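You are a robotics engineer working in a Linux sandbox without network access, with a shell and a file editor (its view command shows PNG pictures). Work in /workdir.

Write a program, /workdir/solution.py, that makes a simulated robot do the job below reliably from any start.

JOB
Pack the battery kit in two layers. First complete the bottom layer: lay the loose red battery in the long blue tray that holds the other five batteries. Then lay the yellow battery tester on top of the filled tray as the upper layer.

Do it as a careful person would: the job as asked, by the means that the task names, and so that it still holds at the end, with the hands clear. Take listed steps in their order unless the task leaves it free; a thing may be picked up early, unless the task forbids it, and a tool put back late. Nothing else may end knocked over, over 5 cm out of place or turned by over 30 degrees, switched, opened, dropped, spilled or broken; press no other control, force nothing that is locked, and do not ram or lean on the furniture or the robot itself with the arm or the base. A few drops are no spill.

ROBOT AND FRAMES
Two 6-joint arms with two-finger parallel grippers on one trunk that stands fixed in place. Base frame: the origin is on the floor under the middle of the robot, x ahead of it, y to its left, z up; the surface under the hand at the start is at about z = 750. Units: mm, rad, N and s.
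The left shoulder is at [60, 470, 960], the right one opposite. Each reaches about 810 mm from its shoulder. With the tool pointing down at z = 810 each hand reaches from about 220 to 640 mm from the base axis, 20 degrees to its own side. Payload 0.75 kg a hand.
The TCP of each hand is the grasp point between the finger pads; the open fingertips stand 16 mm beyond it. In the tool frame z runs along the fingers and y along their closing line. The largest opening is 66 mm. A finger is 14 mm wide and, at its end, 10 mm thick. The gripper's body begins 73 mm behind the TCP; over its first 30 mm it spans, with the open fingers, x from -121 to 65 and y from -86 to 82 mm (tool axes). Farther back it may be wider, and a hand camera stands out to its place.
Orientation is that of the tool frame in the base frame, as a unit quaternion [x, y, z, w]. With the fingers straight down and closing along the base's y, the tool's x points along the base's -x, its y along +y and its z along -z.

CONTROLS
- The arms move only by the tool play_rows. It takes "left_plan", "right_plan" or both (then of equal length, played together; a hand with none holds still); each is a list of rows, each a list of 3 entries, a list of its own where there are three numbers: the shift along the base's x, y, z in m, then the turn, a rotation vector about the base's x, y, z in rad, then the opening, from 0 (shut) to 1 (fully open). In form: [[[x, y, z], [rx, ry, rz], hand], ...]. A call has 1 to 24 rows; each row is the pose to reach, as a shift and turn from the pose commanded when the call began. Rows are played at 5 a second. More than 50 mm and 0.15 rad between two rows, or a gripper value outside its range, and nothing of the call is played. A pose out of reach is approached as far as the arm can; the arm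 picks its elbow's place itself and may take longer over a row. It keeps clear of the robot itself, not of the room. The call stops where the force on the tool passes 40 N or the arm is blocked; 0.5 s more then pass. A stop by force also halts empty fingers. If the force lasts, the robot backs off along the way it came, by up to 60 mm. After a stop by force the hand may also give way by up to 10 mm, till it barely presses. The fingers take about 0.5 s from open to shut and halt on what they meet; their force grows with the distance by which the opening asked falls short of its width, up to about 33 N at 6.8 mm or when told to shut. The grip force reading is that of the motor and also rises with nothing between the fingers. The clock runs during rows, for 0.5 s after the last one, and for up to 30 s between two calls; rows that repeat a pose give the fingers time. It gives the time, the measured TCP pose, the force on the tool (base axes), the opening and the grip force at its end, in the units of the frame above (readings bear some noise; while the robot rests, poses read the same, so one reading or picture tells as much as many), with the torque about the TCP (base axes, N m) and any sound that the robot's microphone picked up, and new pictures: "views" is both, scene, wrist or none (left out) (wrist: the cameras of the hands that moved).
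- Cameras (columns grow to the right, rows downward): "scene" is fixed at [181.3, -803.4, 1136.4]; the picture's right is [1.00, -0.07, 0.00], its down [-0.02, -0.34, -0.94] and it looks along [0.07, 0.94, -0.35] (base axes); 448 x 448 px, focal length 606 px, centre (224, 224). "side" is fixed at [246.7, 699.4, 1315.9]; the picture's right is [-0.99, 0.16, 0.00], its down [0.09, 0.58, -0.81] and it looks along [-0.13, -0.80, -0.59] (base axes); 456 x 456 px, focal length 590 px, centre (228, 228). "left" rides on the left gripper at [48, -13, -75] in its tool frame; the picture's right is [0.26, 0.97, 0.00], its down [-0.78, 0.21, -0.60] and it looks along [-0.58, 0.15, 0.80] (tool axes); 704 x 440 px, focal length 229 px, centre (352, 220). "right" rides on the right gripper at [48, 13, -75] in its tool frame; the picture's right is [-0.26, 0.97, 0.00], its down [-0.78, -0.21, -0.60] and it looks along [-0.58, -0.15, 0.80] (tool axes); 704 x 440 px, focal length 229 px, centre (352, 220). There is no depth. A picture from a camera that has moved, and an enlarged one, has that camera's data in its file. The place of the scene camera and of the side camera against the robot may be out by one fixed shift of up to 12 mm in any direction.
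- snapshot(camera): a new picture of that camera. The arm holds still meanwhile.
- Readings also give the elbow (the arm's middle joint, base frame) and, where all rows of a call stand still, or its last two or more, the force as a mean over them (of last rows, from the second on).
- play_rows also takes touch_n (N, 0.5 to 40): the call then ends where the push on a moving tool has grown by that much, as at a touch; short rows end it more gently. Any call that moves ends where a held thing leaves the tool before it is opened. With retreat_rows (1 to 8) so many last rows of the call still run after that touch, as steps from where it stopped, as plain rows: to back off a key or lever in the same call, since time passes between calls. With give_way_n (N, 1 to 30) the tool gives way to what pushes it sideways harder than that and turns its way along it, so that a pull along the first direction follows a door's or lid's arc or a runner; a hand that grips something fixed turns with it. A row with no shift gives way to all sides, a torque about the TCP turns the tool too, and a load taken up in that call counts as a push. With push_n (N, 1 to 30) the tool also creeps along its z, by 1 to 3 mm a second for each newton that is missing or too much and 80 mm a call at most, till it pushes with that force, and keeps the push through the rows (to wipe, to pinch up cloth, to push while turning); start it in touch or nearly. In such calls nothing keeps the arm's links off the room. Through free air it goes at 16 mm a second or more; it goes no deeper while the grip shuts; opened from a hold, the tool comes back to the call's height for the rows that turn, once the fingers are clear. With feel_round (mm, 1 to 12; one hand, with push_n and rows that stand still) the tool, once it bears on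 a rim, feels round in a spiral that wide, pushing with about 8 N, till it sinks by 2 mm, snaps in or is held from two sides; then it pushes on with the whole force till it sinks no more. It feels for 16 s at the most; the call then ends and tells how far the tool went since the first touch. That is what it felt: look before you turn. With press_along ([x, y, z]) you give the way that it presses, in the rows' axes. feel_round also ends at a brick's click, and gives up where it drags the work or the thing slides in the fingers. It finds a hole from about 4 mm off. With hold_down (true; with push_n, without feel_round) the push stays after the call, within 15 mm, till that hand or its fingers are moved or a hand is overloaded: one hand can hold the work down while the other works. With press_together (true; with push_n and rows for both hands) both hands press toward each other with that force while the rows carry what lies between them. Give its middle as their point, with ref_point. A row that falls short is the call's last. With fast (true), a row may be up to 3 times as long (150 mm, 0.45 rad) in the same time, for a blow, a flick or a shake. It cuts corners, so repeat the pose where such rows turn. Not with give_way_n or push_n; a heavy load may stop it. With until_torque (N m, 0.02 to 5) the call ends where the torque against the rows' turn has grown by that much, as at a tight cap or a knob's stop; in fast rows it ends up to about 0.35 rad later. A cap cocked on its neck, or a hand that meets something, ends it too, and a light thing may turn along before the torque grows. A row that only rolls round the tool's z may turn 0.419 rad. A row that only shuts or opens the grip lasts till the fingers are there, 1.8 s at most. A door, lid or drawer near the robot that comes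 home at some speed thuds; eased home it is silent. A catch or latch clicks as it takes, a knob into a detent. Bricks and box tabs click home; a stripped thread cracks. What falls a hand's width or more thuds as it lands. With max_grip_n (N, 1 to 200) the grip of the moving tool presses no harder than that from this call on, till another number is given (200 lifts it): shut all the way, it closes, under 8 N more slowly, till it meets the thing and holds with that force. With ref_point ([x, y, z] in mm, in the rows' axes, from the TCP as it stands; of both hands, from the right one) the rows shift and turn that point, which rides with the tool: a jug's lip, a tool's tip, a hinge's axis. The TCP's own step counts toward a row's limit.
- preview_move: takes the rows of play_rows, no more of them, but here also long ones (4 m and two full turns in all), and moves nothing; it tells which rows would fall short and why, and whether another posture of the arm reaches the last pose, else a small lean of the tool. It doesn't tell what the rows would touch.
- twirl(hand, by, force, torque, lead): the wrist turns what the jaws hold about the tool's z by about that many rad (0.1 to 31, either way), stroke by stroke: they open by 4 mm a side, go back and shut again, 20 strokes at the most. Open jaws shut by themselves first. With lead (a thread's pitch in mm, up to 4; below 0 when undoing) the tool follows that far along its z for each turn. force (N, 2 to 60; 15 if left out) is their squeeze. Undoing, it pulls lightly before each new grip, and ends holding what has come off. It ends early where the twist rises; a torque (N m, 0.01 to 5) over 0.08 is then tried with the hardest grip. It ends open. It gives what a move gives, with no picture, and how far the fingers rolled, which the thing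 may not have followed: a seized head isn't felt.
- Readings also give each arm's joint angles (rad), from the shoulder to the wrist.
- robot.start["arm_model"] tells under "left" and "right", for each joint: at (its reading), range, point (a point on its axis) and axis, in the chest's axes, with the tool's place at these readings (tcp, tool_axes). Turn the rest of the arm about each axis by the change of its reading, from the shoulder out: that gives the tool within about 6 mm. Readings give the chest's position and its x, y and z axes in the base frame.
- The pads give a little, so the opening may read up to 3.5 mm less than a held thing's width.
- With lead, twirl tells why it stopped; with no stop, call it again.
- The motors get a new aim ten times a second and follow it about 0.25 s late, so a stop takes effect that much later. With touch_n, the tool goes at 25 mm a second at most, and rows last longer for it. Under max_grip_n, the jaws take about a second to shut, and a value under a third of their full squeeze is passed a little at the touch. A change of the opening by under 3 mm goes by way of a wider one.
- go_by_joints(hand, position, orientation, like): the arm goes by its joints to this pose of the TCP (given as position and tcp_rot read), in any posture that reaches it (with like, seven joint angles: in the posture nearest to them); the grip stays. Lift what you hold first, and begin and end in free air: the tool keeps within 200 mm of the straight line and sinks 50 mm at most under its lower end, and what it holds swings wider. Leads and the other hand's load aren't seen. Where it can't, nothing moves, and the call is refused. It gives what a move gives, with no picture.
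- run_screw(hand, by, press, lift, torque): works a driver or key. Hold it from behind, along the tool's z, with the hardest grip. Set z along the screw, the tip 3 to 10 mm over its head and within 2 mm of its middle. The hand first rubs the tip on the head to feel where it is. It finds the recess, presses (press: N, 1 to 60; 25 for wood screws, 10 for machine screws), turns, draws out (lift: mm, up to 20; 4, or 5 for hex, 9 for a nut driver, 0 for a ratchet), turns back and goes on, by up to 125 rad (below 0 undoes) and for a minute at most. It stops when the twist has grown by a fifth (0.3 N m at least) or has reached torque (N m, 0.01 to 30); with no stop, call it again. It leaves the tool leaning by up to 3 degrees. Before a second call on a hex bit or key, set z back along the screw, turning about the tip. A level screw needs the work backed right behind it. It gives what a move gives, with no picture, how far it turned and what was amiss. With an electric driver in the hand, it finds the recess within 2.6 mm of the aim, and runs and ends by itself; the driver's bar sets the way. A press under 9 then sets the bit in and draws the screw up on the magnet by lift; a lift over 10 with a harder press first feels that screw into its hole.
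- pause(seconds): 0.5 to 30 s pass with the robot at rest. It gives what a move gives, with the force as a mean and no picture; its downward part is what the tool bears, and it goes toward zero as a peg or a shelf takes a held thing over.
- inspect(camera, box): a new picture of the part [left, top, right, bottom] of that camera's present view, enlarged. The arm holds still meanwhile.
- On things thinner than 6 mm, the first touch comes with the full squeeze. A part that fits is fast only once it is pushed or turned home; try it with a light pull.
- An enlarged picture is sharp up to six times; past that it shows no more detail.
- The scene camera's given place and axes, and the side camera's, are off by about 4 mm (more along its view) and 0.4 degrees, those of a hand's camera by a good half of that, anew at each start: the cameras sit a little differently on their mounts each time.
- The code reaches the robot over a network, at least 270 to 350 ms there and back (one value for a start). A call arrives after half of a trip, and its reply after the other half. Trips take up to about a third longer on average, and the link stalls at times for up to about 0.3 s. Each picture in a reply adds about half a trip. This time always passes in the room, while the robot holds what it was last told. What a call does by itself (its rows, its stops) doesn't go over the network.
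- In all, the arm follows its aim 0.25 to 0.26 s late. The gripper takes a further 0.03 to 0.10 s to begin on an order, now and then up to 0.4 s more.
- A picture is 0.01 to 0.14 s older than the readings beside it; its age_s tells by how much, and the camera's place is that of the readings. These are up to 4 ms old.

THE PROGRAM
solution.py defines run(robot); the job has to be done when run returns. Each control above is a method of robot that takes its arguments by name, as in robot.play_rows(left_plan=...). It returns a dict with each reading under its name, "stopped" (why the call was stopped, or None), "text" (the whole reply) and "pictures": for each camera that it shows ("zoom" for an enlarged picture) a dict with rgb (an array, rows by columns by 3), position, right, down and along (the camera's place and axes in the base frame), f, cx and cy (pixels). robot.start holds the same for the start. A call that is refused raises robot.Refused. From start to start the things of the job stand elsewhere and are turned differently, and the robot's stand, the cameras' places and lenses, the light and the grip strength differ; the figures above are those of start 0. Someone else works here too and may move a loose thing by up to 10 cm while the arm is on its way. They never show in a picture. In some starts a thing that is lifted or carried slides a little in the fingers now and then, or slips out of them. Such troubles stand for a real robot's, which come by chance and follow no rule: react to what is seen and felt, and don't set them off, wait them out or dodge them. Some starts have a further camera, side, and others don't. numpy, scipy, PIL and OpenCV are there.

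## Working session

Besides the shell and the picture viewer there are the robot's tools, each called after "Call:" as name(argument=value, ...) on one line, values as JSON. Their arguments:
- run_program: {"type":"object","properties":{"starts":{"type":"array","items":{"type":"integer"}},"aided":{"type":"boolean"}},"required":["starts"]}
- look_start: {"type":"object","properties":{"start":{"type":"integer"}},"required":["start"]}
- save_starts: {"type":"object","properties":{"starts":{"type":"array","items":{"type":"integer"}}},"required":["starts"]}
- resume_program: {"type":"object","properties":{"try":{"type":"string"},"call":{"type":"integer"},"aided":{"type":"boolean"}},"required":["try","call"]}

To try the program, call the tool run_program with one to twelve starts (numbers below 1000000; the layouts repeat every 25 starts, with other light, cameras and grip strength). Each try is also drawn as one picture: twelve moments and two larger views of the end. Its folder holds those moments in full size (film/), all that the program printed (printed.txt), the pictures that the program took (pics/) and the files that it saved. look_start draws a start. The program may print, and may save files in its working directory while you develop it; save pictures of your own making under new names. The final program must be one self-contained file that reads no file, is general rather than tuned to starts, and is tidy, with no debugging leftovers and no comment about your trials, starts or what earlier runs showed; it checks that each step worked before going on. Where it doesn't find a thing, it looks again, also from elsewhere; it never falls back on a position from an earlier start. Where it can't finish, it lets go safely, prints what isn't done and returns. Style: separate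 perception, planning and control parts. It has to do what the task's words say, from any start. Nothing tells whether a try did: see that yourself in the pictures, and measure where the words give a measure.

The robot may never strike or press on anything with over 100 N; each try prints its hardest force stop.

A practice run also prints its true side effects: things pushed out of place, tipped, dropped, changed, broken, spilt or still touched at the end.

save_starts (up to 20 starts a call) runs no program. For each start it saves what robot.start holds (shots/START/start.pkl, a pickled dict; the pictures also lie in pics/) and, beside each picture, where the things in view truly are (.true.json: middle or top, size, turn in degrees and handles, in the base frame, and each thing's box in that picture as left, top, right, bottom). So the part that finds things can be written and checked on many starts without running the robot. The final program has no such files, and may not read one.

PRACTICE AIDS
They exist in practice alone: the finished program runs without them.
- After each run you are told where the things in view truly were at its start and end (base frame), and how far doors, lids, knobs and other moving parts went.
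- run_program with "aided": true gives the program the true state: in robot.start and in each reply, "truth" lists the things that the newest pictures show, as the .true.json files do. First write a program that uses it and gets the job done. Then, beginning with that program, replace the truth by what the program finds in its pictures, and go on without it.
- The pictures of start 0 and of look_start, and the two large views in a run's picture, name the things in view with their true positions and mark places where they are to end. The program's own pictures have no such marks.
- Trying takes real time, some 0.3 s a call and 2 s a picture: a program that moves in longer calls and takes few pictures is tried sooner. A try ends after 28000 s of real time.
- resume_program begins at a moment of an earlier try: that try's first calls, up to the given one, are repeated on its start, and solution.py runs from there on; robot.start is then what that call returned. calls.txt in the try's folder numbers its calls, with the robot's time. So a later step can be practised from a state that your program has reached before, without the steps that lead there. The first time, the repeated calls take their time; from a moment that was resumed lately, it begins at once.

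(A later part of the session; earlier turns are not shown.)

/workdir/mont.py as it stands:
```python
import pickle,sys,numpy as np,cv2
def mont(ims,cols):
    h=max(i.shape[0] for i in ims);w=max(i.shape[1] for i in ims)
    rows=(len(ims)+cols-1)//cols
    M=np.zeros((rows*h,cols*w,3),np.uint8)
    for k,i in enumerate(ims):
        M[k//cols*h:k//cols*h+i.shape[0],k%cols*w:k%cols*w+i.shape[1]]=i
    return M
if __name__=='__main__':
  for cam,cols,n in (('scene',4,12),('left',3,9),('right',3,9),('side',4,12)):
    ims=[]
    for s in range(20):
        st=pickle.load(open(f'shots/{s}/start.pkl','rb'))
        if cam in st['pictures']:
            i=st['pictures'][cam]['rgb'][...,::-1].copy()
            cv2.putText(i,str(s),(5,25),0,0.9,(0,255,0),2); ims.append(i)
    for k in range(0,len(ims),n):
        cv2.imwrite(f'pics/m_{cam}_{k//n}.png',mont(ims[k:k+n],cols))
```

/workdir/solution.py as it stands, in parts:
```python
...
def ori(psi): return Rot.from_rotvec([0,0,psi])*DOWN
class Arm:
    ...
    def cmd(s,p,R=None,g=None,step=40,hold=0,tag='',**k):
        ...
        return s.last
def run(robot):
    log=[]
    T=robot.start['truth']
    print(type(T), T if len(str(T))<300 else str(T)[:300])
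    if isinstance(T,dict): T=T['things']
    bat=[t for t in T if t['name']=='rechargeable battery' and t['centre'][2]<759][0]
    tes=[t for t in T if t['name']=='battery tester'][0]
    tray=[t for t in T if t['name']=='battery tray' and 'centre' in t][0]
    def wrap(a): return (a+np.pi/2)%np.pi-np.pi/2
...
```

Call:
run_program(starts=[0], aided=true)

```text
start 0: the program crashed; ended at 68 s after 62 calls; force stops 0; side effects: none; picture: runs/002_start0/film.png
truly, at the start (base frame, mm): rechargeable battery middle [360.0, -300.0, 757.0], turned 130.0 degrees; battery tray top [309.0, -61.0, 753.0], turned 26.0 degrees; battery tester middle [249.0, 235.0, 763.0], turned 1.0 degrees; battery tray middle [309.0, -61.0, 760.0], turned 26.0 degrees; rechargeable battery middle [375.0, -31.0, 761.0], turned 50.0 degrees; battery tester button middle [250.0, 193.0, 778.0], slid to -0.0 (shut 0.0, open 2.0); rechargeable battery middle [323.0, -62.0, 761.0], turned 32.0 degrees; marker pen middle [475.0, 10.0, 759.0], turned -102.0 degrees; rechargeable battery middle [283.0, -70.0, 761.0], turned 9.0 degrees; solid state drive middle [500.0, 135.0, 753.0], turned -104.0 degrees; duplicator power switch middle [564.0, 51.0, 810.0], turned to -9.0 degrees (shut -9.0, open 9.0); rechargeable battery middle [256.0, -91.0, 761.0], turned 30.0 degrees; red game controller right stick middle [521.0, -181.0, 801.0], turned to 0.0 degrees (shut -22.0, open 22.0); rechargeable battery middle [235.0, -90.0, 761.0], turned 28.0 degrees; clone button middle [560.0, -50.0, 811.0], slid to -0.0 (shut 0.0, open 2.0); red game controller direction pad middle [519.0, -129.0, 794.0], slid to -0.0 (shut 0.0, open 2.0)
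truly, at the end (base frame, mm): rechargeable battery middle [360.0, -300.0, 757.0], turned 130.0 degrees; battery tray top [309.0, -61.0, 753.0], turned 26.0 degrees; battery tester middle [249.0, 235.0, 763.0], turned 1.0 degrees; battery tray middle [309.0, -61.0, 760.0], turned 26.0 degrees; battery tester button middle [250.0, 193.0, 778.0], slid to -0.0 (shut 0.0, open 2.0); usb stick middle [448.0, 280.0, 754.0], turned -74.0 degrees; sponge middle [468.0, -325.0, 766.0]; solid state drive middle [500.0, 135.0, 753.0], turned -104.0 degrees; battery charger middle [540.0, 280.0, 763.0], turned -96.0 degrees; rechargeable battery middle [256.0, -91.0, 761.0], turned 30.0 degrees; rechargeable battery middle [235.0, -90.0, 761.0], turned 28.0 degrees; rechargeable battery middle [375.0, -31.0, 761.0], turned 50.0 degrees; red game controller right stick middle [521.0, -181.0, 801.0], turned to 0.0 degrees (shut -22.0, open 22.0); rechargeable battery middle [283.0, -70.0, 761.0], turned 9.0 degrees; red game controller button 2 middle [541.0, -218.0, 789.0], slid to -0.0 (shut 0.0, open 2.0); rechargeable battery middle [323.0, -62.0, 761.0], turned 32.0 degrees
truly, parts that move: battery tester button slides from 0 (shut) to 2 (open) mm: -0 at the start, -0 to -0 on the way, -0 at the end; duplicator power switch turns from -9 (shut) to 9 (open) degrees: -9 at the start, -9 to -9 on the way, -9 at the end; red game controller right stick turns from -22 (shut) to 22 (open) degrees: 0 at the start, 0 to 0 on the way, 0 at the end; clone button slides from 0 (shut) to 2 (open) mm: -0 at the start, -0 to -0 on the way, -0 at the end; red game controller direction pad slides from 0 (shut) to 2 (open) mm: -0 at the start, -0 to -0 on the way, -0 at the end; print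 button slides from 0 (shut) to 2 (open) mm: -0 at the start, -0 to -0 on the way, -0 at the end; red game controller button 2 slides from 0 (shut) to 2 (open) mm: -0 at the start, -0 to -0 on the way, -0 at the end; red game controller button 3 slides from 0 (shut) to 2 (open) mm: -0 at the start, -0 to -0 on the way, -0 at the end
7.3, 5.6, -1.6] w 66.0 None
 right t 30.9 cmd [ 360. -300.  802.] err [-2.9 -1.2 -1.4] rot [ 0.4  0.8 -0. ] F [7.5, 5.7, -5.3] w 66.0 None
 right t 32.0 cmd [ 360. -300.  804.] err [-4.  -1.9 -3.3] rot [ 0.3  1.1 -0. ] F [6.9, 3.5, -7.3] w 66.0 None
 right t 33.1 cmd [ 360. -300.  806.] err [-4.5 -2.  -4.3] rot [ 0.3  1.2 -0. ] F [8.3, 5.8, -8.7] w 66.0 None
 right t 34.2 cmd [ 360. -300.  808.] err [-5.  -2.4 -4.7] rot [ 0.3  1.2 -0. ] F [5.5, 4.1, -8.0] w 66.0 None
 right t 35.2 cmd [ 360. -300.  810.] err [-5.7 -2.9 -6. ] rot [ 0.2  1.5 -0. ] F [3.0, 3.2, -8.7] w 66.0 None
 right t 36.3 cmd [ 360. -300.  808.] err [-5.6 -2.9 -3.8] rot [ 0.2  1.5 -0.1] F [4.8, 4.3, -5.7] w 66.0 None
 right t 37.4 cmd [ 360. -300.  806.] err [-5.  -2.8 -1.8] rot [ 0.3  1.3 -0.1] F [5.4, 3.8, -2.7] w 66.0 None
 right t 38.5 cmd [ 360. -300.  804.] err [-4.5 -2.5  0.2] rot [ 0.3  1.1 -0.1] F [5.2, 2.7, -2.4] w 66.0 None
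 right t 39.6 cmd [ 360. -300.  802.] err [-3.4 -2.   2.2] rot [ 0.5  0.8 -0.1] F [3.3, 1.5, 0.0] w 66.0 None
 right t 40.7 cmd [ 360. -300.  800.] err [-2.3 -1.2  4.2] rot [ 0.7  0.5 -0.1] F [0.9, 2.3, 2.0] w 66.0 None
[357.5, -301.4, 804.0] [ 357.7 -301.2  804.2]
 right t 45.1 cmd [ 360. -300.  900.] err [-4.9 -2.9 -7. ] rot [ 0.1  1.7 -0.1] F [-0.6, -1.0, -8.9] w 66.0 None
 left t 47.2 cmd [300. 300. 980.] err [ 0.9 -2.8  3. ] rot [ 0.   0.5 -0.1] F [11.0, -8.8, 3.9] w 66.0 None
 right t 50.7 cmd [309. -61. 950.] err [-1.9 -4.4  0.5] rot [-1.  -0.2  0.2] F [-8.5, -17.1, -4.1] w 66.0 None
 right t 53.0 cmd [309. -61. 880.] err [-1.6  0.1  4.8] rot [-0.9 -0.6 -0. ] F [3.5, 2.5, 4.9] w 66.0 None
 right t 55.3 cmd [309. -61. 830.] err [-2.3  0.1  4.9] rot [-1.  -0.7  0.2] F [1.9, 4.8, 4.9] w 66.0 None
 right t 58.8 cmd [ 300. -300.  980.] err [ 1.   2.8 -1.1] rot [ 0.  -0.1 -0.1] F [10.1, 9.6, 1.0] w 66.0 None
 left t 62.1 cmd [249. 235. 950.] err [ 0.9 -0.6 10.3] rot [-0.6  1.2  0.5] F [3.1, -2.4, 7.2] w 66.0 None
 left t 64.5 cmd [249. 235. 880.] err [ 1.4 -1.  12.8] rot [-0.8  1.   0.1] F [1.4, -2.1, 6.8] w 66.0 None
 left t 66.7 cmd [249. 235. 830.] err [ 1.8 -1.6 12.1] rot [-0.8  0.8 -0. ] F [1.9, -3.0, 5.8] w 66.0 None
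Traceback (most recent call last):
  File "solution.py", line 56, in run
    b=tes['box']
      ~~~^^^^^^^
KeyError: 'box'
```

```bash
cd /workdir; ls runs/002_start0 runs/002_start0/pics; head -c 7000 runs/002_start0/printed.txt; head -5 runs/002_start0/calls.txt
```

```text
runs/002_start0:
calls.txt
film
film.png
pics
printed.txt
solution.py

runs/002_start0/pics:
000_left.json
000_left.png
000_right.json
000_right.png
000_scene.json
000_scene.png
000_side.json
000_side.png
002_right.json
002_right.png
004_right.json
004_right.png
007_right.json
007_right.png
008_zoom.json
008_zoom.png
010_right.json
010_right.png
011_zoom.json
011_zoom.png
054_right.json
054_right.png
055_zoom.json
055_zoom.png
057_right.json
057_right.png
058_zoom.json
058_zoom.png
060_right.json
060_right.png
061_zoom.json
061_zoom.png
066_left.json
066_left.png
067_zoom.json
067_zoom.png
069_left.json
069_left.png
070_zoom.json
070_zoom.png
072_left.json
072_left.png
073_zoom.json
073_zoom.png
<class 'list'> [{'name': 'rechargeable battery', 'centre': [360.0, -300.0, 757.0], 'size': [14.0, 50.0, 14.0], 'yaw': 130.0, 'tilt': 0, 'foot_top_z': [750.0, 764.0]}, {'name': 'battery tray', 'top': [309.0, -61.0, 753.0], 'size': [188.0, 74.0], 'yaw': 26.0}, {'name': 'battery tester', 'centre': [249.0, 235.0, 763.
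 right t 1.8 cmd [ 360. -300.  950.] err [-1.4  0.9 -3.5] rot [-0.1  1.3 -0.1] F [13.4, 8.7, -0.3] w 66.0 None
 right t 3.6 cmd [ 360. -300.  880.] err [-0.4  0.1  6.5] rot [ 0.9 -0.2 -0. ] F [1.5, 2.5, 7.0] w 66.0 None
 right t 5.4 cmd [ 360. -300.  830.] err [-0.3  0.5  6.5] rot [ 0.9 -0.2 -0.1] F [3.6, 2.7, 5.8] w 66.0 None
 right t 7.5 cmd [ 360. -300.  800.] err [-0.2  0.6  7.9] rot [ 1.  -0.1 -0.1] F [2.6, 1.7, 5.0] w 66.0 None
time_s: 7.5
left_position: [345.6, 78.7, 969.3]
left_tcp_rot: [0.001, 1.0, 0.006, -0.004]
left_ft_force: [-0.5, 1.4, 0.2]
left_ft_torque: [-0.07, 0.03, 0.0]
left_grip_width: 66.0
left_gripper_force: 0.1
left_joint angles: [0.941, 0.469, 0.0, 1.206, 0.0, 1.48, 0.939]
left_elbow: [173.7, 316.6, 1201.5]
right_position: [359.8, -299.4, 807.9]
right_tcp_rot: [-0.341, 0.94, 0.008, 0.004]
right_ft_force: [2.6, 1.7, 5.0]
right_ft_torque: [-0.21, 0.26, 0.07]
right_grip_width: 66.0
right_gripper_force: 0.1
right_joint angles: [0.51, 0.288, 0.0, 2.122, 0.021, 0.723, -0.204]
right_elbow: [184.1, -404.3, 1230.9]
right joints allow a turn about the tool's z of: [3.142, -2.793]
chest position: [-0.0, -0.1, 960.1]
chest axes: [[1.0, 0.0, 0.0], [0.0, 1.0, 0.0], [0.0, 0.0, 1.0]]
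 right t 9.6 cmd [ 362. -300.  800.] err [-2.8 -0.4  5.3] rot [ 0.8  0.1 -0. ] F [-5.8, -1.5, 3.2] w 66.0 None
 right t 10.7 cmd [ 364. -300.  800.] err [-4.7 -1.4  4.5] rot [ 0.8  0.2 -0. ] F [-8.4, -3.4, 2.7] w 66.0 None
 right t 11.8 cmd [ 366. -300.  800.] err [-4.9 -2.   4.1] rot [ 0.8  0.3 -0. ] F [-12.6, -5.5, 1.2] w 66.0 None
 right t 12.9 cmd [ 368. -300.  800.] err [-4.9 -1.9  4.1] rot [ 0.8  0.3 -0. ] F [-12.3, -6.0, 1.6] w 66.0 None
 right t 13.9 cmd [ 370. -300.  800.] err [-5.5 -2.1  3.8] rot [ 0.8  0.3 -0. ] F [-12.1, -4.8, 2.3] w 66.0 None
 right t 14.9 cmd [ 368. -300.  800.] err [-3.2 -2.   3.9] rot [ 0.8  0.2 -0. ] F [-4.5, -2.7, 3.4] w 66.0 None
 right t 16.0 cmd [ 366. -300.  800.] err [-1.2 -2.   3.8] rot [ 0.8  0.2 -0. ] F [2.8, -0.6, 2.8] w 66.0 None
 right t 17.1 cmd [ 364. -300.  800.] err [-0.7 -1.6  3. ] rot [ 0.7  0.4 -0. ] F [6.6, 2.7, 2.7] w 66.0 None
 right t 18.1 cmd [ 362. -300.  800.] err [-1.4 -1.9  2.2] rot [0.6 0.5 0.1] F [7.3, 3.4, 0.0] w 66.0 None
 right t 19.2 cmd [ 360. -300.  800.] err [-2.5 -2.3  0.2] rot [0.6 0.8 0.1] F [9.6, 2.7, 0.2] w 66.0 None
 right t 20.3 cmd [ 360. -298.  800.] err [-3.3 -3.4  0.2] rot [ 0.4  0.8 -0. ] F [0.4, -1.4, -1.8] w 66.0 None
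 right t 21.3 cmd [ 360. -296.  800.] err [-4.2 -3.4  0.3] rot [ 0.4  0.8 -0. ] F [-3.3, -2.8, -2.8] w 66.0 None
 right t 22.4 cmd [ 360. -294.  800.] err [-4.6 -4.   0.3] rot [ 0.4  0.8 -0. ] F [-6.7, -4.6, -2.5] w 66.0 None
 right t 23.4 cmd [ 360. -292.  800.] err [-5.4 -4.7  0.4] rot [ 0.4  0.8 -0. ] F [-5.9, -5.3, -2.3] w 66.0 None
 right t 24.5 cmd [ 360. -290.  800.] err [-4.5 -4.1  1.8] rot [ 0.6  0.7 -0. ] F [-8.4, -6.3, -1.4] w 66.0 None
 right t 25.6 cmd [ 360. -292.  800.] err [-4.4 -1.8  1.8] rot [ 0.6  0.7 -0. ] F [-1.3, -0.9, -0.9] w 66.0 None
 right t 26.7 cmd [ 360. -294.  800.] err [-3.7 -0.9  2. ] rot [ 0.6  0.6 -0.1] F [4.0, 3.4, -0.9] w 66.0 None
 right t 27.7 cmd [ 360. -296.  800.] err [-2.7 -0.9  1.8] rot [ 0.6  0.6 -0.1] F [4.4, 5.0, -1.9] w 66.0 None
 right t 28.7 cmd [ 360. -298.  800.] err [-2.4 -1.   1.5] rot [ 0.6  0.7 -0.1] F [7.6, 5.4, -1.3] w 66.0 None
 right t 29.8 cmd [ 360. -300.  800.] err [-2.7 -1.   0.7] rot [ 0.4  0.8 -0. ] F [7.3, 5.6, -1.6] w 66.0 None
 right t 30.9 cmd [ 360. -300.  802.] err [-2.9 -1.2 -1.4] rot [ 0.4  0.8 -0. ] F [7.5, 5.7, -5.3] w 66.0 None
 right t 32.0 cmd [ 360. -300.  804.] err [-4.  -1.9 -3.3] rot [ 0.3  1.1 -0. ] F [6.9, 3.5, -7.3] w 66.0 None
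 right t 33.1 cmd [ 360. -300.  806.] err [-4.5 -2.  -4.3] rot [ 0.3  1.2 -0. ] F [8.3, 5.8, -8.7] w 66.0 None
 right t 34.2 cmd [ 360. -300.  808.] err [-5.  -2.4 -4.7] rot [ 0.3  1.2 -0. ] F [5.5, 4.1, -8.0] w 66.0 None
 right t 35.2 cmd [ 360. -300.  810.] err [-5.7 -2.9 -6. ] rot [ 0.2  1.5 -0. ] F [3.0, 3.2, -8.7] w 66.0 None
 right t 36.3 cmd [ 360. -300.  808.] err [-5.6 -2.9 -3.8] rot [ 0.2  1.5 -0.1] F [4.8, 4.3, -5.7] w 66.0 None
 right t 37.4 cmd [ 360. -300.  806.] err [-5.  -2.8 -1.8] rot [ 0.3  1.3 -0.1] F [5.4, 3.8, -2.7] w 66.0 None
 right t 38.5 cmd [ 360. -300.  804.] err [-4.5 -2.5  0.2] rot [ 0.3  1.1 -0.1] F [5.2, 2.7, -2.4] w 66.0 None
 right t 39.6 cmd [ 360. -300.  802.] err [-3.4 -2.   2.2] rot [ 0.5  0.8 -0.1] F [3.3, 1.5, 0.0] w 66.0 None
 right t 40.7 cmd [ 360. -300.  800.] err [-2.3 -1.2  4.2] rot [ 0.7  0.5 -0.1] F [0.9, 2.3, 2.0] w 66.0 None
[357.5, -301.4, 804.0] [ 357.7 -301.2  804.2]
 right t 45.1 cmd [ 360. -300.  900.] err [-4.9 -2.9 -7. ] rot [ 0.1  1.7 -0.1] F [-0.6, -1.0, -8.9] w 66.0 None
 left t 47.2 cmd [300. 300. 980.] err [ 0.9 -2.8  3. ] rot [ 0.   0.5 -0.1] F [11.0, -8.8, 3.9] w 66.0 None
 right t 50.7 cmd [309. -61. 950.] err [-1.9 -4.4  0.5] rot [-1.  -0.2  0.2] F [-8.5, -17.1, -4.1] w 66.0 None
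 right t 53.0 cmd [309. -61. 880.] err [-1.6  0.1  4.8] rot [-0.9 -0.6 -0. ] F [3.5, 2.5, 4.9] w 66.0 None
 right t 55.3 cmd [309. -61. 830.] err [-2.3  0.1  4.9] rot [-1.  -0.7  0.2] F [1.9, 4.8, 4.9] w 66.0 None
 right t 58.8 cmd [ 300. -300.  980.] err [ 1.   2.8 -1.1] rot [ 0.  -0.1 -0.1] F [10.1, 9.6, 1.0] w 66.0 None
 left t 62.1 cmd [249. 235. 950.] err [ 0.9 -0.6 10.3] rot [-0.6  1.2  0.5] F [3.1, -2.4, 7.2] w 66.0 None
 left t 64.5 cmd [249. 235. 880.] err [ 1.4 -1.  12.8] rot [-0.8  1.   0.1] F [1.4, -2.1, 6.8] w 66.0 None
 left t 66.7 cmd [249. 235. 830.] err [ 1.8 -1.6 12.1] rot [-0.8  0.8 -0. ] F [1.9, -3.0, 5.8] w 66.0 None
Traceback (most recent call last):
  File "solution.py", line 56, in run
    b=tes['box']
      ~~~^^^^^^^
KeyError: 'box'
1 1.8 s play_rows
2 2.1 s snapshot
3 3.6 s play_rows
4 3.9 s snapshot
5 5.4 s play_rows
```

```bash
cd /workdir; cat runs/002_start0/pics/011_zoom.json; echo; python3 - <<'E'
import cv2
from mont import mont
d='runs/002_start0/pics/'
ims=[cv2.imread(d+n+'.png') for n in('007_right','010_right','057_right','060_right','069_left','072_left')]
cv2.imwrite('pics/a.png',mont(ims,2))
ims=[cv2.imread(d+n+'.png') for n in('011_zoom','058_zoom','073_zoom')]
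print([i.shape for i in ims])
cv2.imwrite('pics/b.png',mont(ims,3))
E
```

```text
{"position": [314.3, -322.0, 881.7], "right": [-0.4237, 0.9057, 0.0147], "down": [0.7262, 0.3299, 0.6032], "along": [0.5415, 0.2663, -0.7974], "f": 504.5, "cx": 352.0, "cy": 352.0, "age_s": 0.033}
[(440, 704, 3), (440, 704, 3), (440, 704, 3)]
```

View /workdir/pics/a.png

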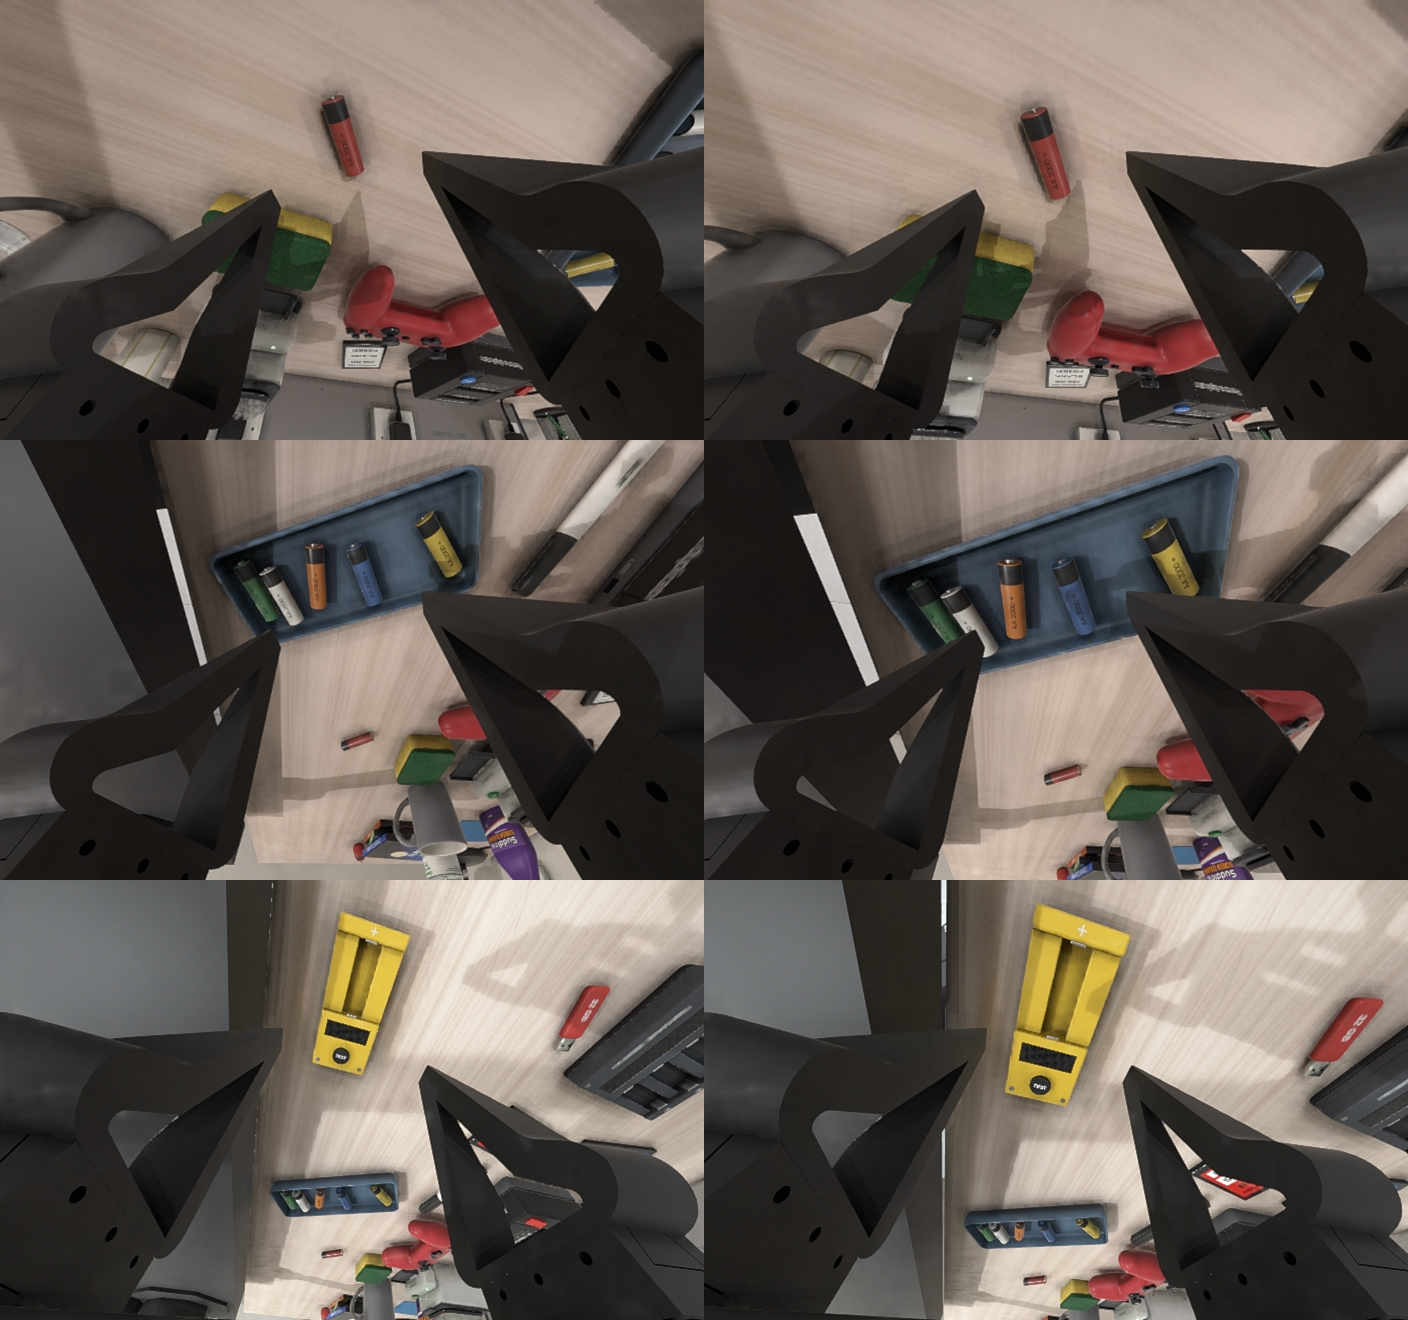

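View /workdir/pics/b.png

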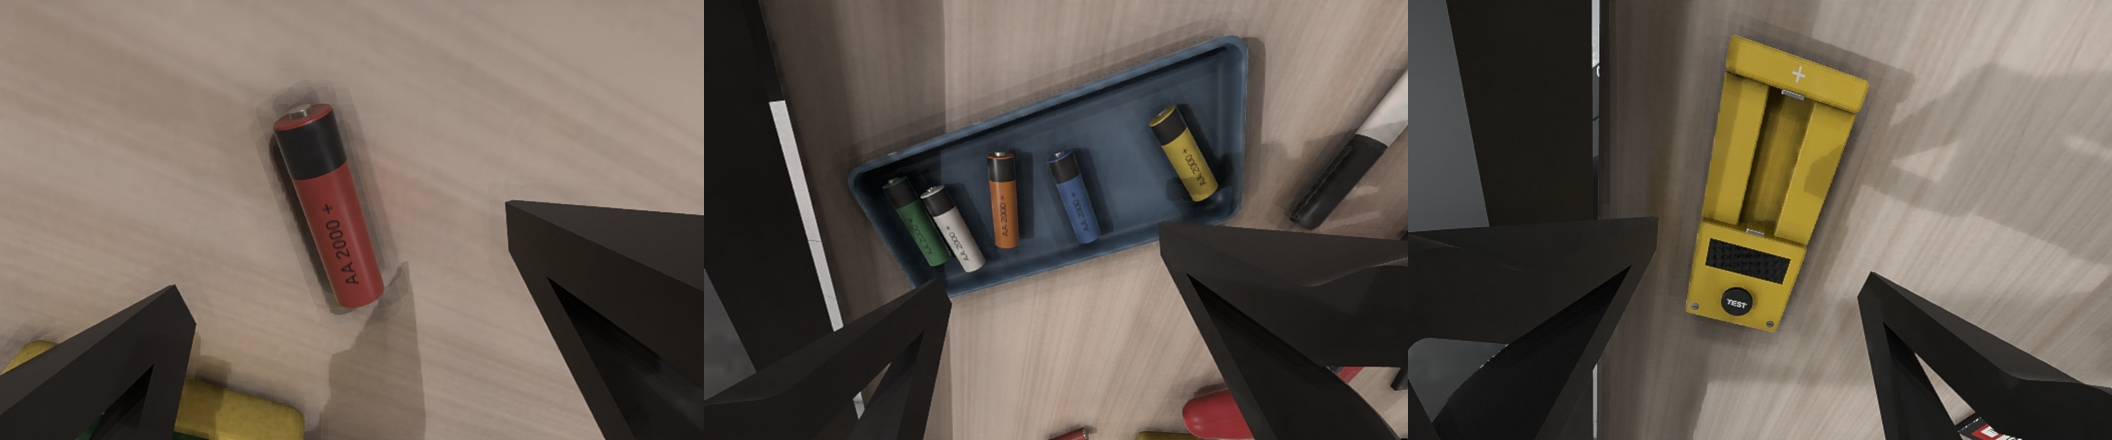

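```bash
cd /workdir; python3 - <<'E'
s=open('solution.py').read()
s=s[:s.index('def run(robot)')]
open('explib.py','w').write(s)
s+='''
def proj(c,P):
    d=np.array(P)-c['position'];z=d@c['along']
    return np.array([c['cx']+c['f']*(d@c['right'])/z,c['cy']+c['f']*(d@c['down'])/z])
def run(robot):
    log=[]
    T=robot.start['truth']
    bat=[t for t in T if t['name']=='rechargeable battery' and t['centre'][2]<759][0]
    tes=[t for t in T if t['name']=='battery tester'][0]
    tray=[t for t in T if t['name']=='battery tray' and 'centre' in t][0]
    def wrap(a): return (a+np.pi/2)%np.pi-np.pi/2
    def look(cam,P,half,tag):
        u=proj(robot.start['pictures'][cam],P)
        try: r=robot.inspect(camera=cam,box=[int(max(0,u[0]-half)),int(max(0,u[1]-half)),int(u[0]+half),int(u[1]+half)]);log.append((tag,r))
        except robot.Refused as e: print(e)
    def shot(h,tag,zoom=None):
        r=robot.inspect(camera=h,box=zoom) if zoom else robot.snapshot(camera=h)
        log.append((tag,r))
    for cam in('scene','side'):
        look(cam,tes['centre'],60,cam+'tes');look(cam,tray['centre'],85,cam+'tray');look(cam,bat['centre'],35,cam+'bat')
    R=Arm(robot,'right');L=Arm(robot,'left')
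    psi=wrap(np.radians(bat['yaw']-90));c=np.array(bat['centre'])
    L.cmd([300,300,980])
    R.cmd([c[0],c[1],900],ori(psi));shot('right','bat900')
    R.cmd([c[0],c[1],840],ori(psi));shot('right','bat840')
    for g in(1,.6,.3,0):
        R.cmd([c[0],c[1],800],ori(psi),g=g,hold=3);shot('right',f'g{g}',[256,90,448,210])
        look('side',R.p,35,f'sideg{g}')
    R.cmd([c[0],c[1],900],g=1)
    psi=wrap(np.radians(tray['yaw']-90));c=np.array(tray['centre'])
    for z,ps in((950,0),(880,psi),(850,psi),(880,psi+.5)):
        R.cmd([c[0],c[1],z],ori(ps));shot('right',f'tray{z}',[160,0,544,240])
    R.cmd([300,-300,980],ori(0))
    psi=wrap(np.radians(tes['yaw']-90));c=np.array(tes['centre'])
    for z,ps,dx,dy in((950,0,0,0),(880,psi,0,0),(830,psi,0,0),(850,psi+1,0,-40),(850,psi-1,30,30)):
        L.cmd([c[0]+dx,c[1]+dy,z],ori(ps));shot('left',f'tes{z}',[160,0,544,240])
    c=np.array(tray['centre']);psi=wrap(np.radians(tray['yaw']))
    for z,ps in((950,0),(880,psi),(850,psi)):
        L.cmd([c[0],c[1],z],ori(ps));shot('left',f'Ltray{z}',[160,0,544,240])
    pickle.dump(log,open('log.pkl','wb'))
'''
open('solution.py','w').write(s)
E
```

```text
(no output)
```

Call:
run_program(starts=[5], aided=true)

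```text
start 5: the program ran to its end; ended at 57 s after 49 calls; force stops 0; side effects: none; picture: runs/003_start5/film.png
truly, at the start (base frame, mm): rechargeable battery middle [385.0, -246.0, 757.0], turned 77.0 degrees; battery tray top [357.0, -6.0, 753.0], turned 51.0 degrees; battery tester middle [390.0, 237.0, 763.0], turned -21.0 degrees; battery tray middle [357.0, -6.0, 760.0], turned 51.0 degrees; rechargeable battery middle [303.0, -64.0, 761.0], turned 53.0 degrees; rechargeable battery middle [322.0, -56.0, 761.0], turned 55.0 degrees; rechargeable battery middle [338.0, -25.0, 761.0], turned 34.0 degrees; battery tester button middle [375.0, 198.0, 778.0], slid to -0.0 (shut 0.0, open 2.0); rechargeable battery middle [370.0, -1.0, 761.0], turned 57.0 degrees; rechargeable battery middle [404.0, 50.0, 761.0], turned 75.0 degrees; red game controller right stick middle [621.0, -181.0, 801.0], turned to 0.0 degrees (shut -22.0, open 22.0); red game controller direction pad middle [619.0, -129.0, 794.0], slid to -0.0 (shut 0.0, open 2.0); red game controller middle [607.0, -155.0, 771.0], turned -90.0 degrees; marker pen middle [575.0, 10.0, 759.0], turned -102.0 degrees; red game controller left stick middle [643.0, -103.0, 796.0], turned to 0.0 degrees (shut -22.0, open 22.0); sponge middle [568.0, -325.0, 766.0]
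truly, at the end (base frame, mm): rechargeable battery middle [385.0, -246.0, 757.0], turned 77.0 degrees; battery tray top [357.0, -6.0, 753.0], turned 51.0 degrees; battery tester middle [390.0, 237.0, 763.0], turned -21.0 degrees; battery tray middle [357.0, -6.0, 760.0], turned 51.0 degrees; rechargeable battery middle [370.0, -1.0, 761.0], turned 57.0 degrees; rechargeable battery middle [338.0, -25.0, 761.0], turned 34.0 degrees; rechargeable battery middle [322.0, -56.0, 761.0], turned 55.0 degrees; rechargeable battery middle [404.0, 50.0, 761.0], turned 75.0 degrees; rechargeable battery middle [303.0, -64.0, 761.0], turned 53.0 degrees; battery tester button middle [375.0, 198.0, 778.0], slid to -0.0 (shut 0.0, open 2.0); marker pen middle [575.0, 10.0, 759.0], turned -102.0 degrees; solid state drive middle [600.0, 135.0, 753.0], turned -104.0 degrees; red game controller direction pad middle [619.0, -129.0, 794.0], slid to -0.0 (shut 0.0, open 2.0); red game controller left stick middle [643.0, -103.0, 796.0], turned to 0.0 degrees (shut -22.0, open 22.0); clone button middle [660.0, -50.0, 811.0], slid to -0.0 (shut 0.0, open 2.0); duplicator power switch middle [664.0, 51.0, 810.0], turned to -9.0 degrees (shut -9.0, open 9.0)
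truly, parts that move: battery tester button slides from 0 (shut) to 2 (open) mm: -0 at the start, -0 to -0 on the way, -0 at the end; red game controller right stick turns from -22 (shut) to 22 (open) degrees: 0 at the start, 0 to 0 on the way, 0 at the end; red game controller direction pad slides from 0 (shut) to 2 (open) mm: -0 at the start, -0 to -0 on the way, -0 at the end; red game controller left stick turns from -22 (shut) to 22 (open) degrees: 0 at the start, 0 to 0 on the way, 0 at the end; print button slides from 0 (shut) to 2 (open) mm: -0 at the start, -0 to -0 on the way, -0 at the end; red game controller button 3 slides from 0 (shut) to 2 (open) mm: -0 at the start, -0 to -0 on the way, -0 at the end; red game controller button 2 slides from 0 (shut) to 2 (open) mm: -0 at the start, -0 to -0 on the way, -0 at the end; red game controller button 4 slides from 0 (shut) to 2 (open) mm: -0 at the start, -0 to -0 on the way, -0 at the end
463 is not a number from 0 to 456
 left t 5.1 cmd [300. 300. 980.] err [-3.3 -1.2  3.3] rot [ 0.2  0.8 -0.1] F [10.2, -8.4, 2.2] w 65.9 None
 right t 7.0 cmd [ 385. -246.  900.] err [ 1.7  1.2 10. ] rot [ 0.4 -0.7  0.1] F [2.3, 2.0, 6.5] w 65.9 None
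 right t 8.9 cmd [ 385. -246.  840.] err [1.8 0.7 9.2] rot [ 0.4 -0.7  0.4] F [3.9, 1.0, 6.1] w 65.9 None
 right t 11.2 cmd [ 385. -246.  800.] err [1.1 1.6 6.1] rot [ 0.4 -0.7  0.4] F [3.6, 1.4, 5.6] w 65.9 None
 right t 14.2 cmd [ 385. -246.  800.] err [-0.7  0.8  3.4] rot [ 0.5 -0.6  0. ] F [3.0, 2.3, 4.0] w 40.2 None
 right t 17.2 cmd [ 385. -246.  800.] err [-1.5  1.2  3. ] rot [ 0.3 -0.6 -0.1] F [-1.0, -0.7, 2.3] w 20.2 None
 right t 20.3 cmd [ 385. -246.  800.] err [-2.   1.3  2.6] rot [ 0.3 -0.5  0. ] F [0.5, 0.7, 4.1] w 0.3 None
 right t 23.0 cmd [ 385. -246.  900.] err [ -6.6  -2.9 -11.4] rot [-0.8  1.5 -0.1] F [-0.9, 0.1, -10.5] w 65.9 None
 right t 25.3 cmd [357.  -6. 950.] err [-2.3 -4.7 -2.1] rot [-0.1  0.   0.1] F [-16.2, -23.9, -6.4] w 65.9 None
 right t 27.7 cmd [357.  -6. 880.] err [ 1.1 -0.3  5.1] rot [-0.  -1.1  0.3] F [2.8, 4.9, 6.6] w 65.9 None
 right t 29.4 cmd [357.  -6. 850.] err [0.9 0.2 5.6] rot [-0.  -1.1  0.2] F [3.5, 4.7, 5.7] w 65.9 None
 right t 31.7 cmd [357.  -6. 880.] err [ -2.6  -4.7 -19.2] rot [-1.7  0.5 -0.4] F [-5.3, -7.2, -6.6] w 65.9 None
 right t 34.9 cmd [ 300. -300.  980.] err [ 3.4  7.4 -0.9] rot [ 0.1 -0.1  0. ] F [10.4, 8.4, 0.7] w 65.9 None
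 left t 36.4 cmd [390. 237. 950.] err [-4.7  7.   6.7] rot [-0.1  0.   0. ] F [-10.1, 7.7, -0.9] w 65.9 None
 left t 39.6 cmd [390. 237. 880.] err [-1.4  2.   9. ] rot [ 0.7 -1.  -0.3] F [2.1, -0.7, 6.3] w 65.9 None
 left t 41.4 cmd [390. 237. 830.] err [0.  0.3 9.4] rot [ 0.6 -1.1 -0.1] F [2.7, 0.0, 6.5] w 65.9 None
 left t 44.5 cmd [390. 197. 850.] err [-4.   3.7  2.8] rot [ 1.9 -0.1 -0.2] F [-12.2, 10.0, 0.0] w 65.9 None
 left t 49.1 cmd [420. 267. 850.] err [-5.2  2.3 -7.4] rot [0.4 1.1 0.1] F [14.8, -9.3, -4.9] w 65.9 None
 left t 52.1 cmd [357.  -6. 950.] err [-1.4  4.9 -1.4] rot [-0.1 -0.5  0.1] F [-13.7, 23.8, -5.8] w 65.9 None
 left t 55.0 cmd [357.  -6. 880.] err [0.2 2.  5.2] rot [ 0.5 -1.  -0.3] F [2.2, -0.2, 5.4] w 65.9 None
 left t 56.7 cmd [357.  -6. 850.] err [-0.2  2.3  6.2] rot [ 0.4 -0.9 -0.2] F [2.4, -3.0, 5.0] w 65.9 None
```

```bash
cd /workdir; ls runs/003_start5; python3 - <<'E'
import cv2,pickle
from mont import mont
log=pickle.load(open('runs/003_start5/log.pkl','rb'))
print([(i,t,r['pictures']['zoom' if 'zoom' in r['pictures'] else list(r['pictures'])[0]]['rgb'].shape) for i,(t,r) in enumerate(log)])
def im(i): 
    p=log[i][1]['pictures'];return list(p.values())[0]['rgb'][...,::-1]
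cv2.imwrite('pics/a.png',mont([im(i) for i,(t,r) in enumerate(log) if t.startswith(('scene','side')) and t!='sideg0.6'],4))
cv2.imwrite('pics/b.png',mont([im(i) for i,(t,r) in enumerate(log) if t in('g1','g0.3','g0','tray850','tes830','tes850')][:6],3))
print(log[0][1].keys())
E
```

```text
calls.txt
film
film.png
log.pkl
pics
printed.txt
solution.py
[(0, 'scenetes', (448, 448, 3)), (1, 'scenetray', (448, 448, 3)), (2, 'scenebat', (448, 448, 3)), (3, 'sidetray', (456, 456, 3)), (4, 'sidebat', (456, 456, 3)), (5, 'bat900', (440, 704, 3)), (6, 'bat840', (440, 704, 3)), (7, 'g1', (440, 704, 3)), (8, 'sideg1', (456, 456, 3)), (9, 'g0.6', (440, 704, 3)), (10, 'sideg0.6', (456, 456, 3)), (11, 'g0.3', (440, 704, 3)), (12, 'sideg0.3', (456, 456, 3)), (13, 'g0', (440, 704, 3)), (14, 'sideg0', (456, 456, 3)), (15, 'tray950', (440, 704, 3)), (16, 'tray880', (440, 704, 3)), (17, 'tray850', (440, 704, 3)), (18, 'tray880', (440, 704, 3)), (19, 'tes950', (440, 704, 3)), (20, 'tes880', (440, 704, 3)), (21, 'tes830', (440, 704, 3)), (22, 'tes850', (440, 704, 3)), (23, 'tes850', (440, 704, 3)), (24, 'Ltray950', (440, 704, 3)), (25, 'Ltray880', (440, 704, 3)), (26, 'Ltray850', (440, 704, 3))]
dict_keys(['stopped', 'text', '3.73 times; it has an f, cx and cy of its own', 'truth', 'pictures'])
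```

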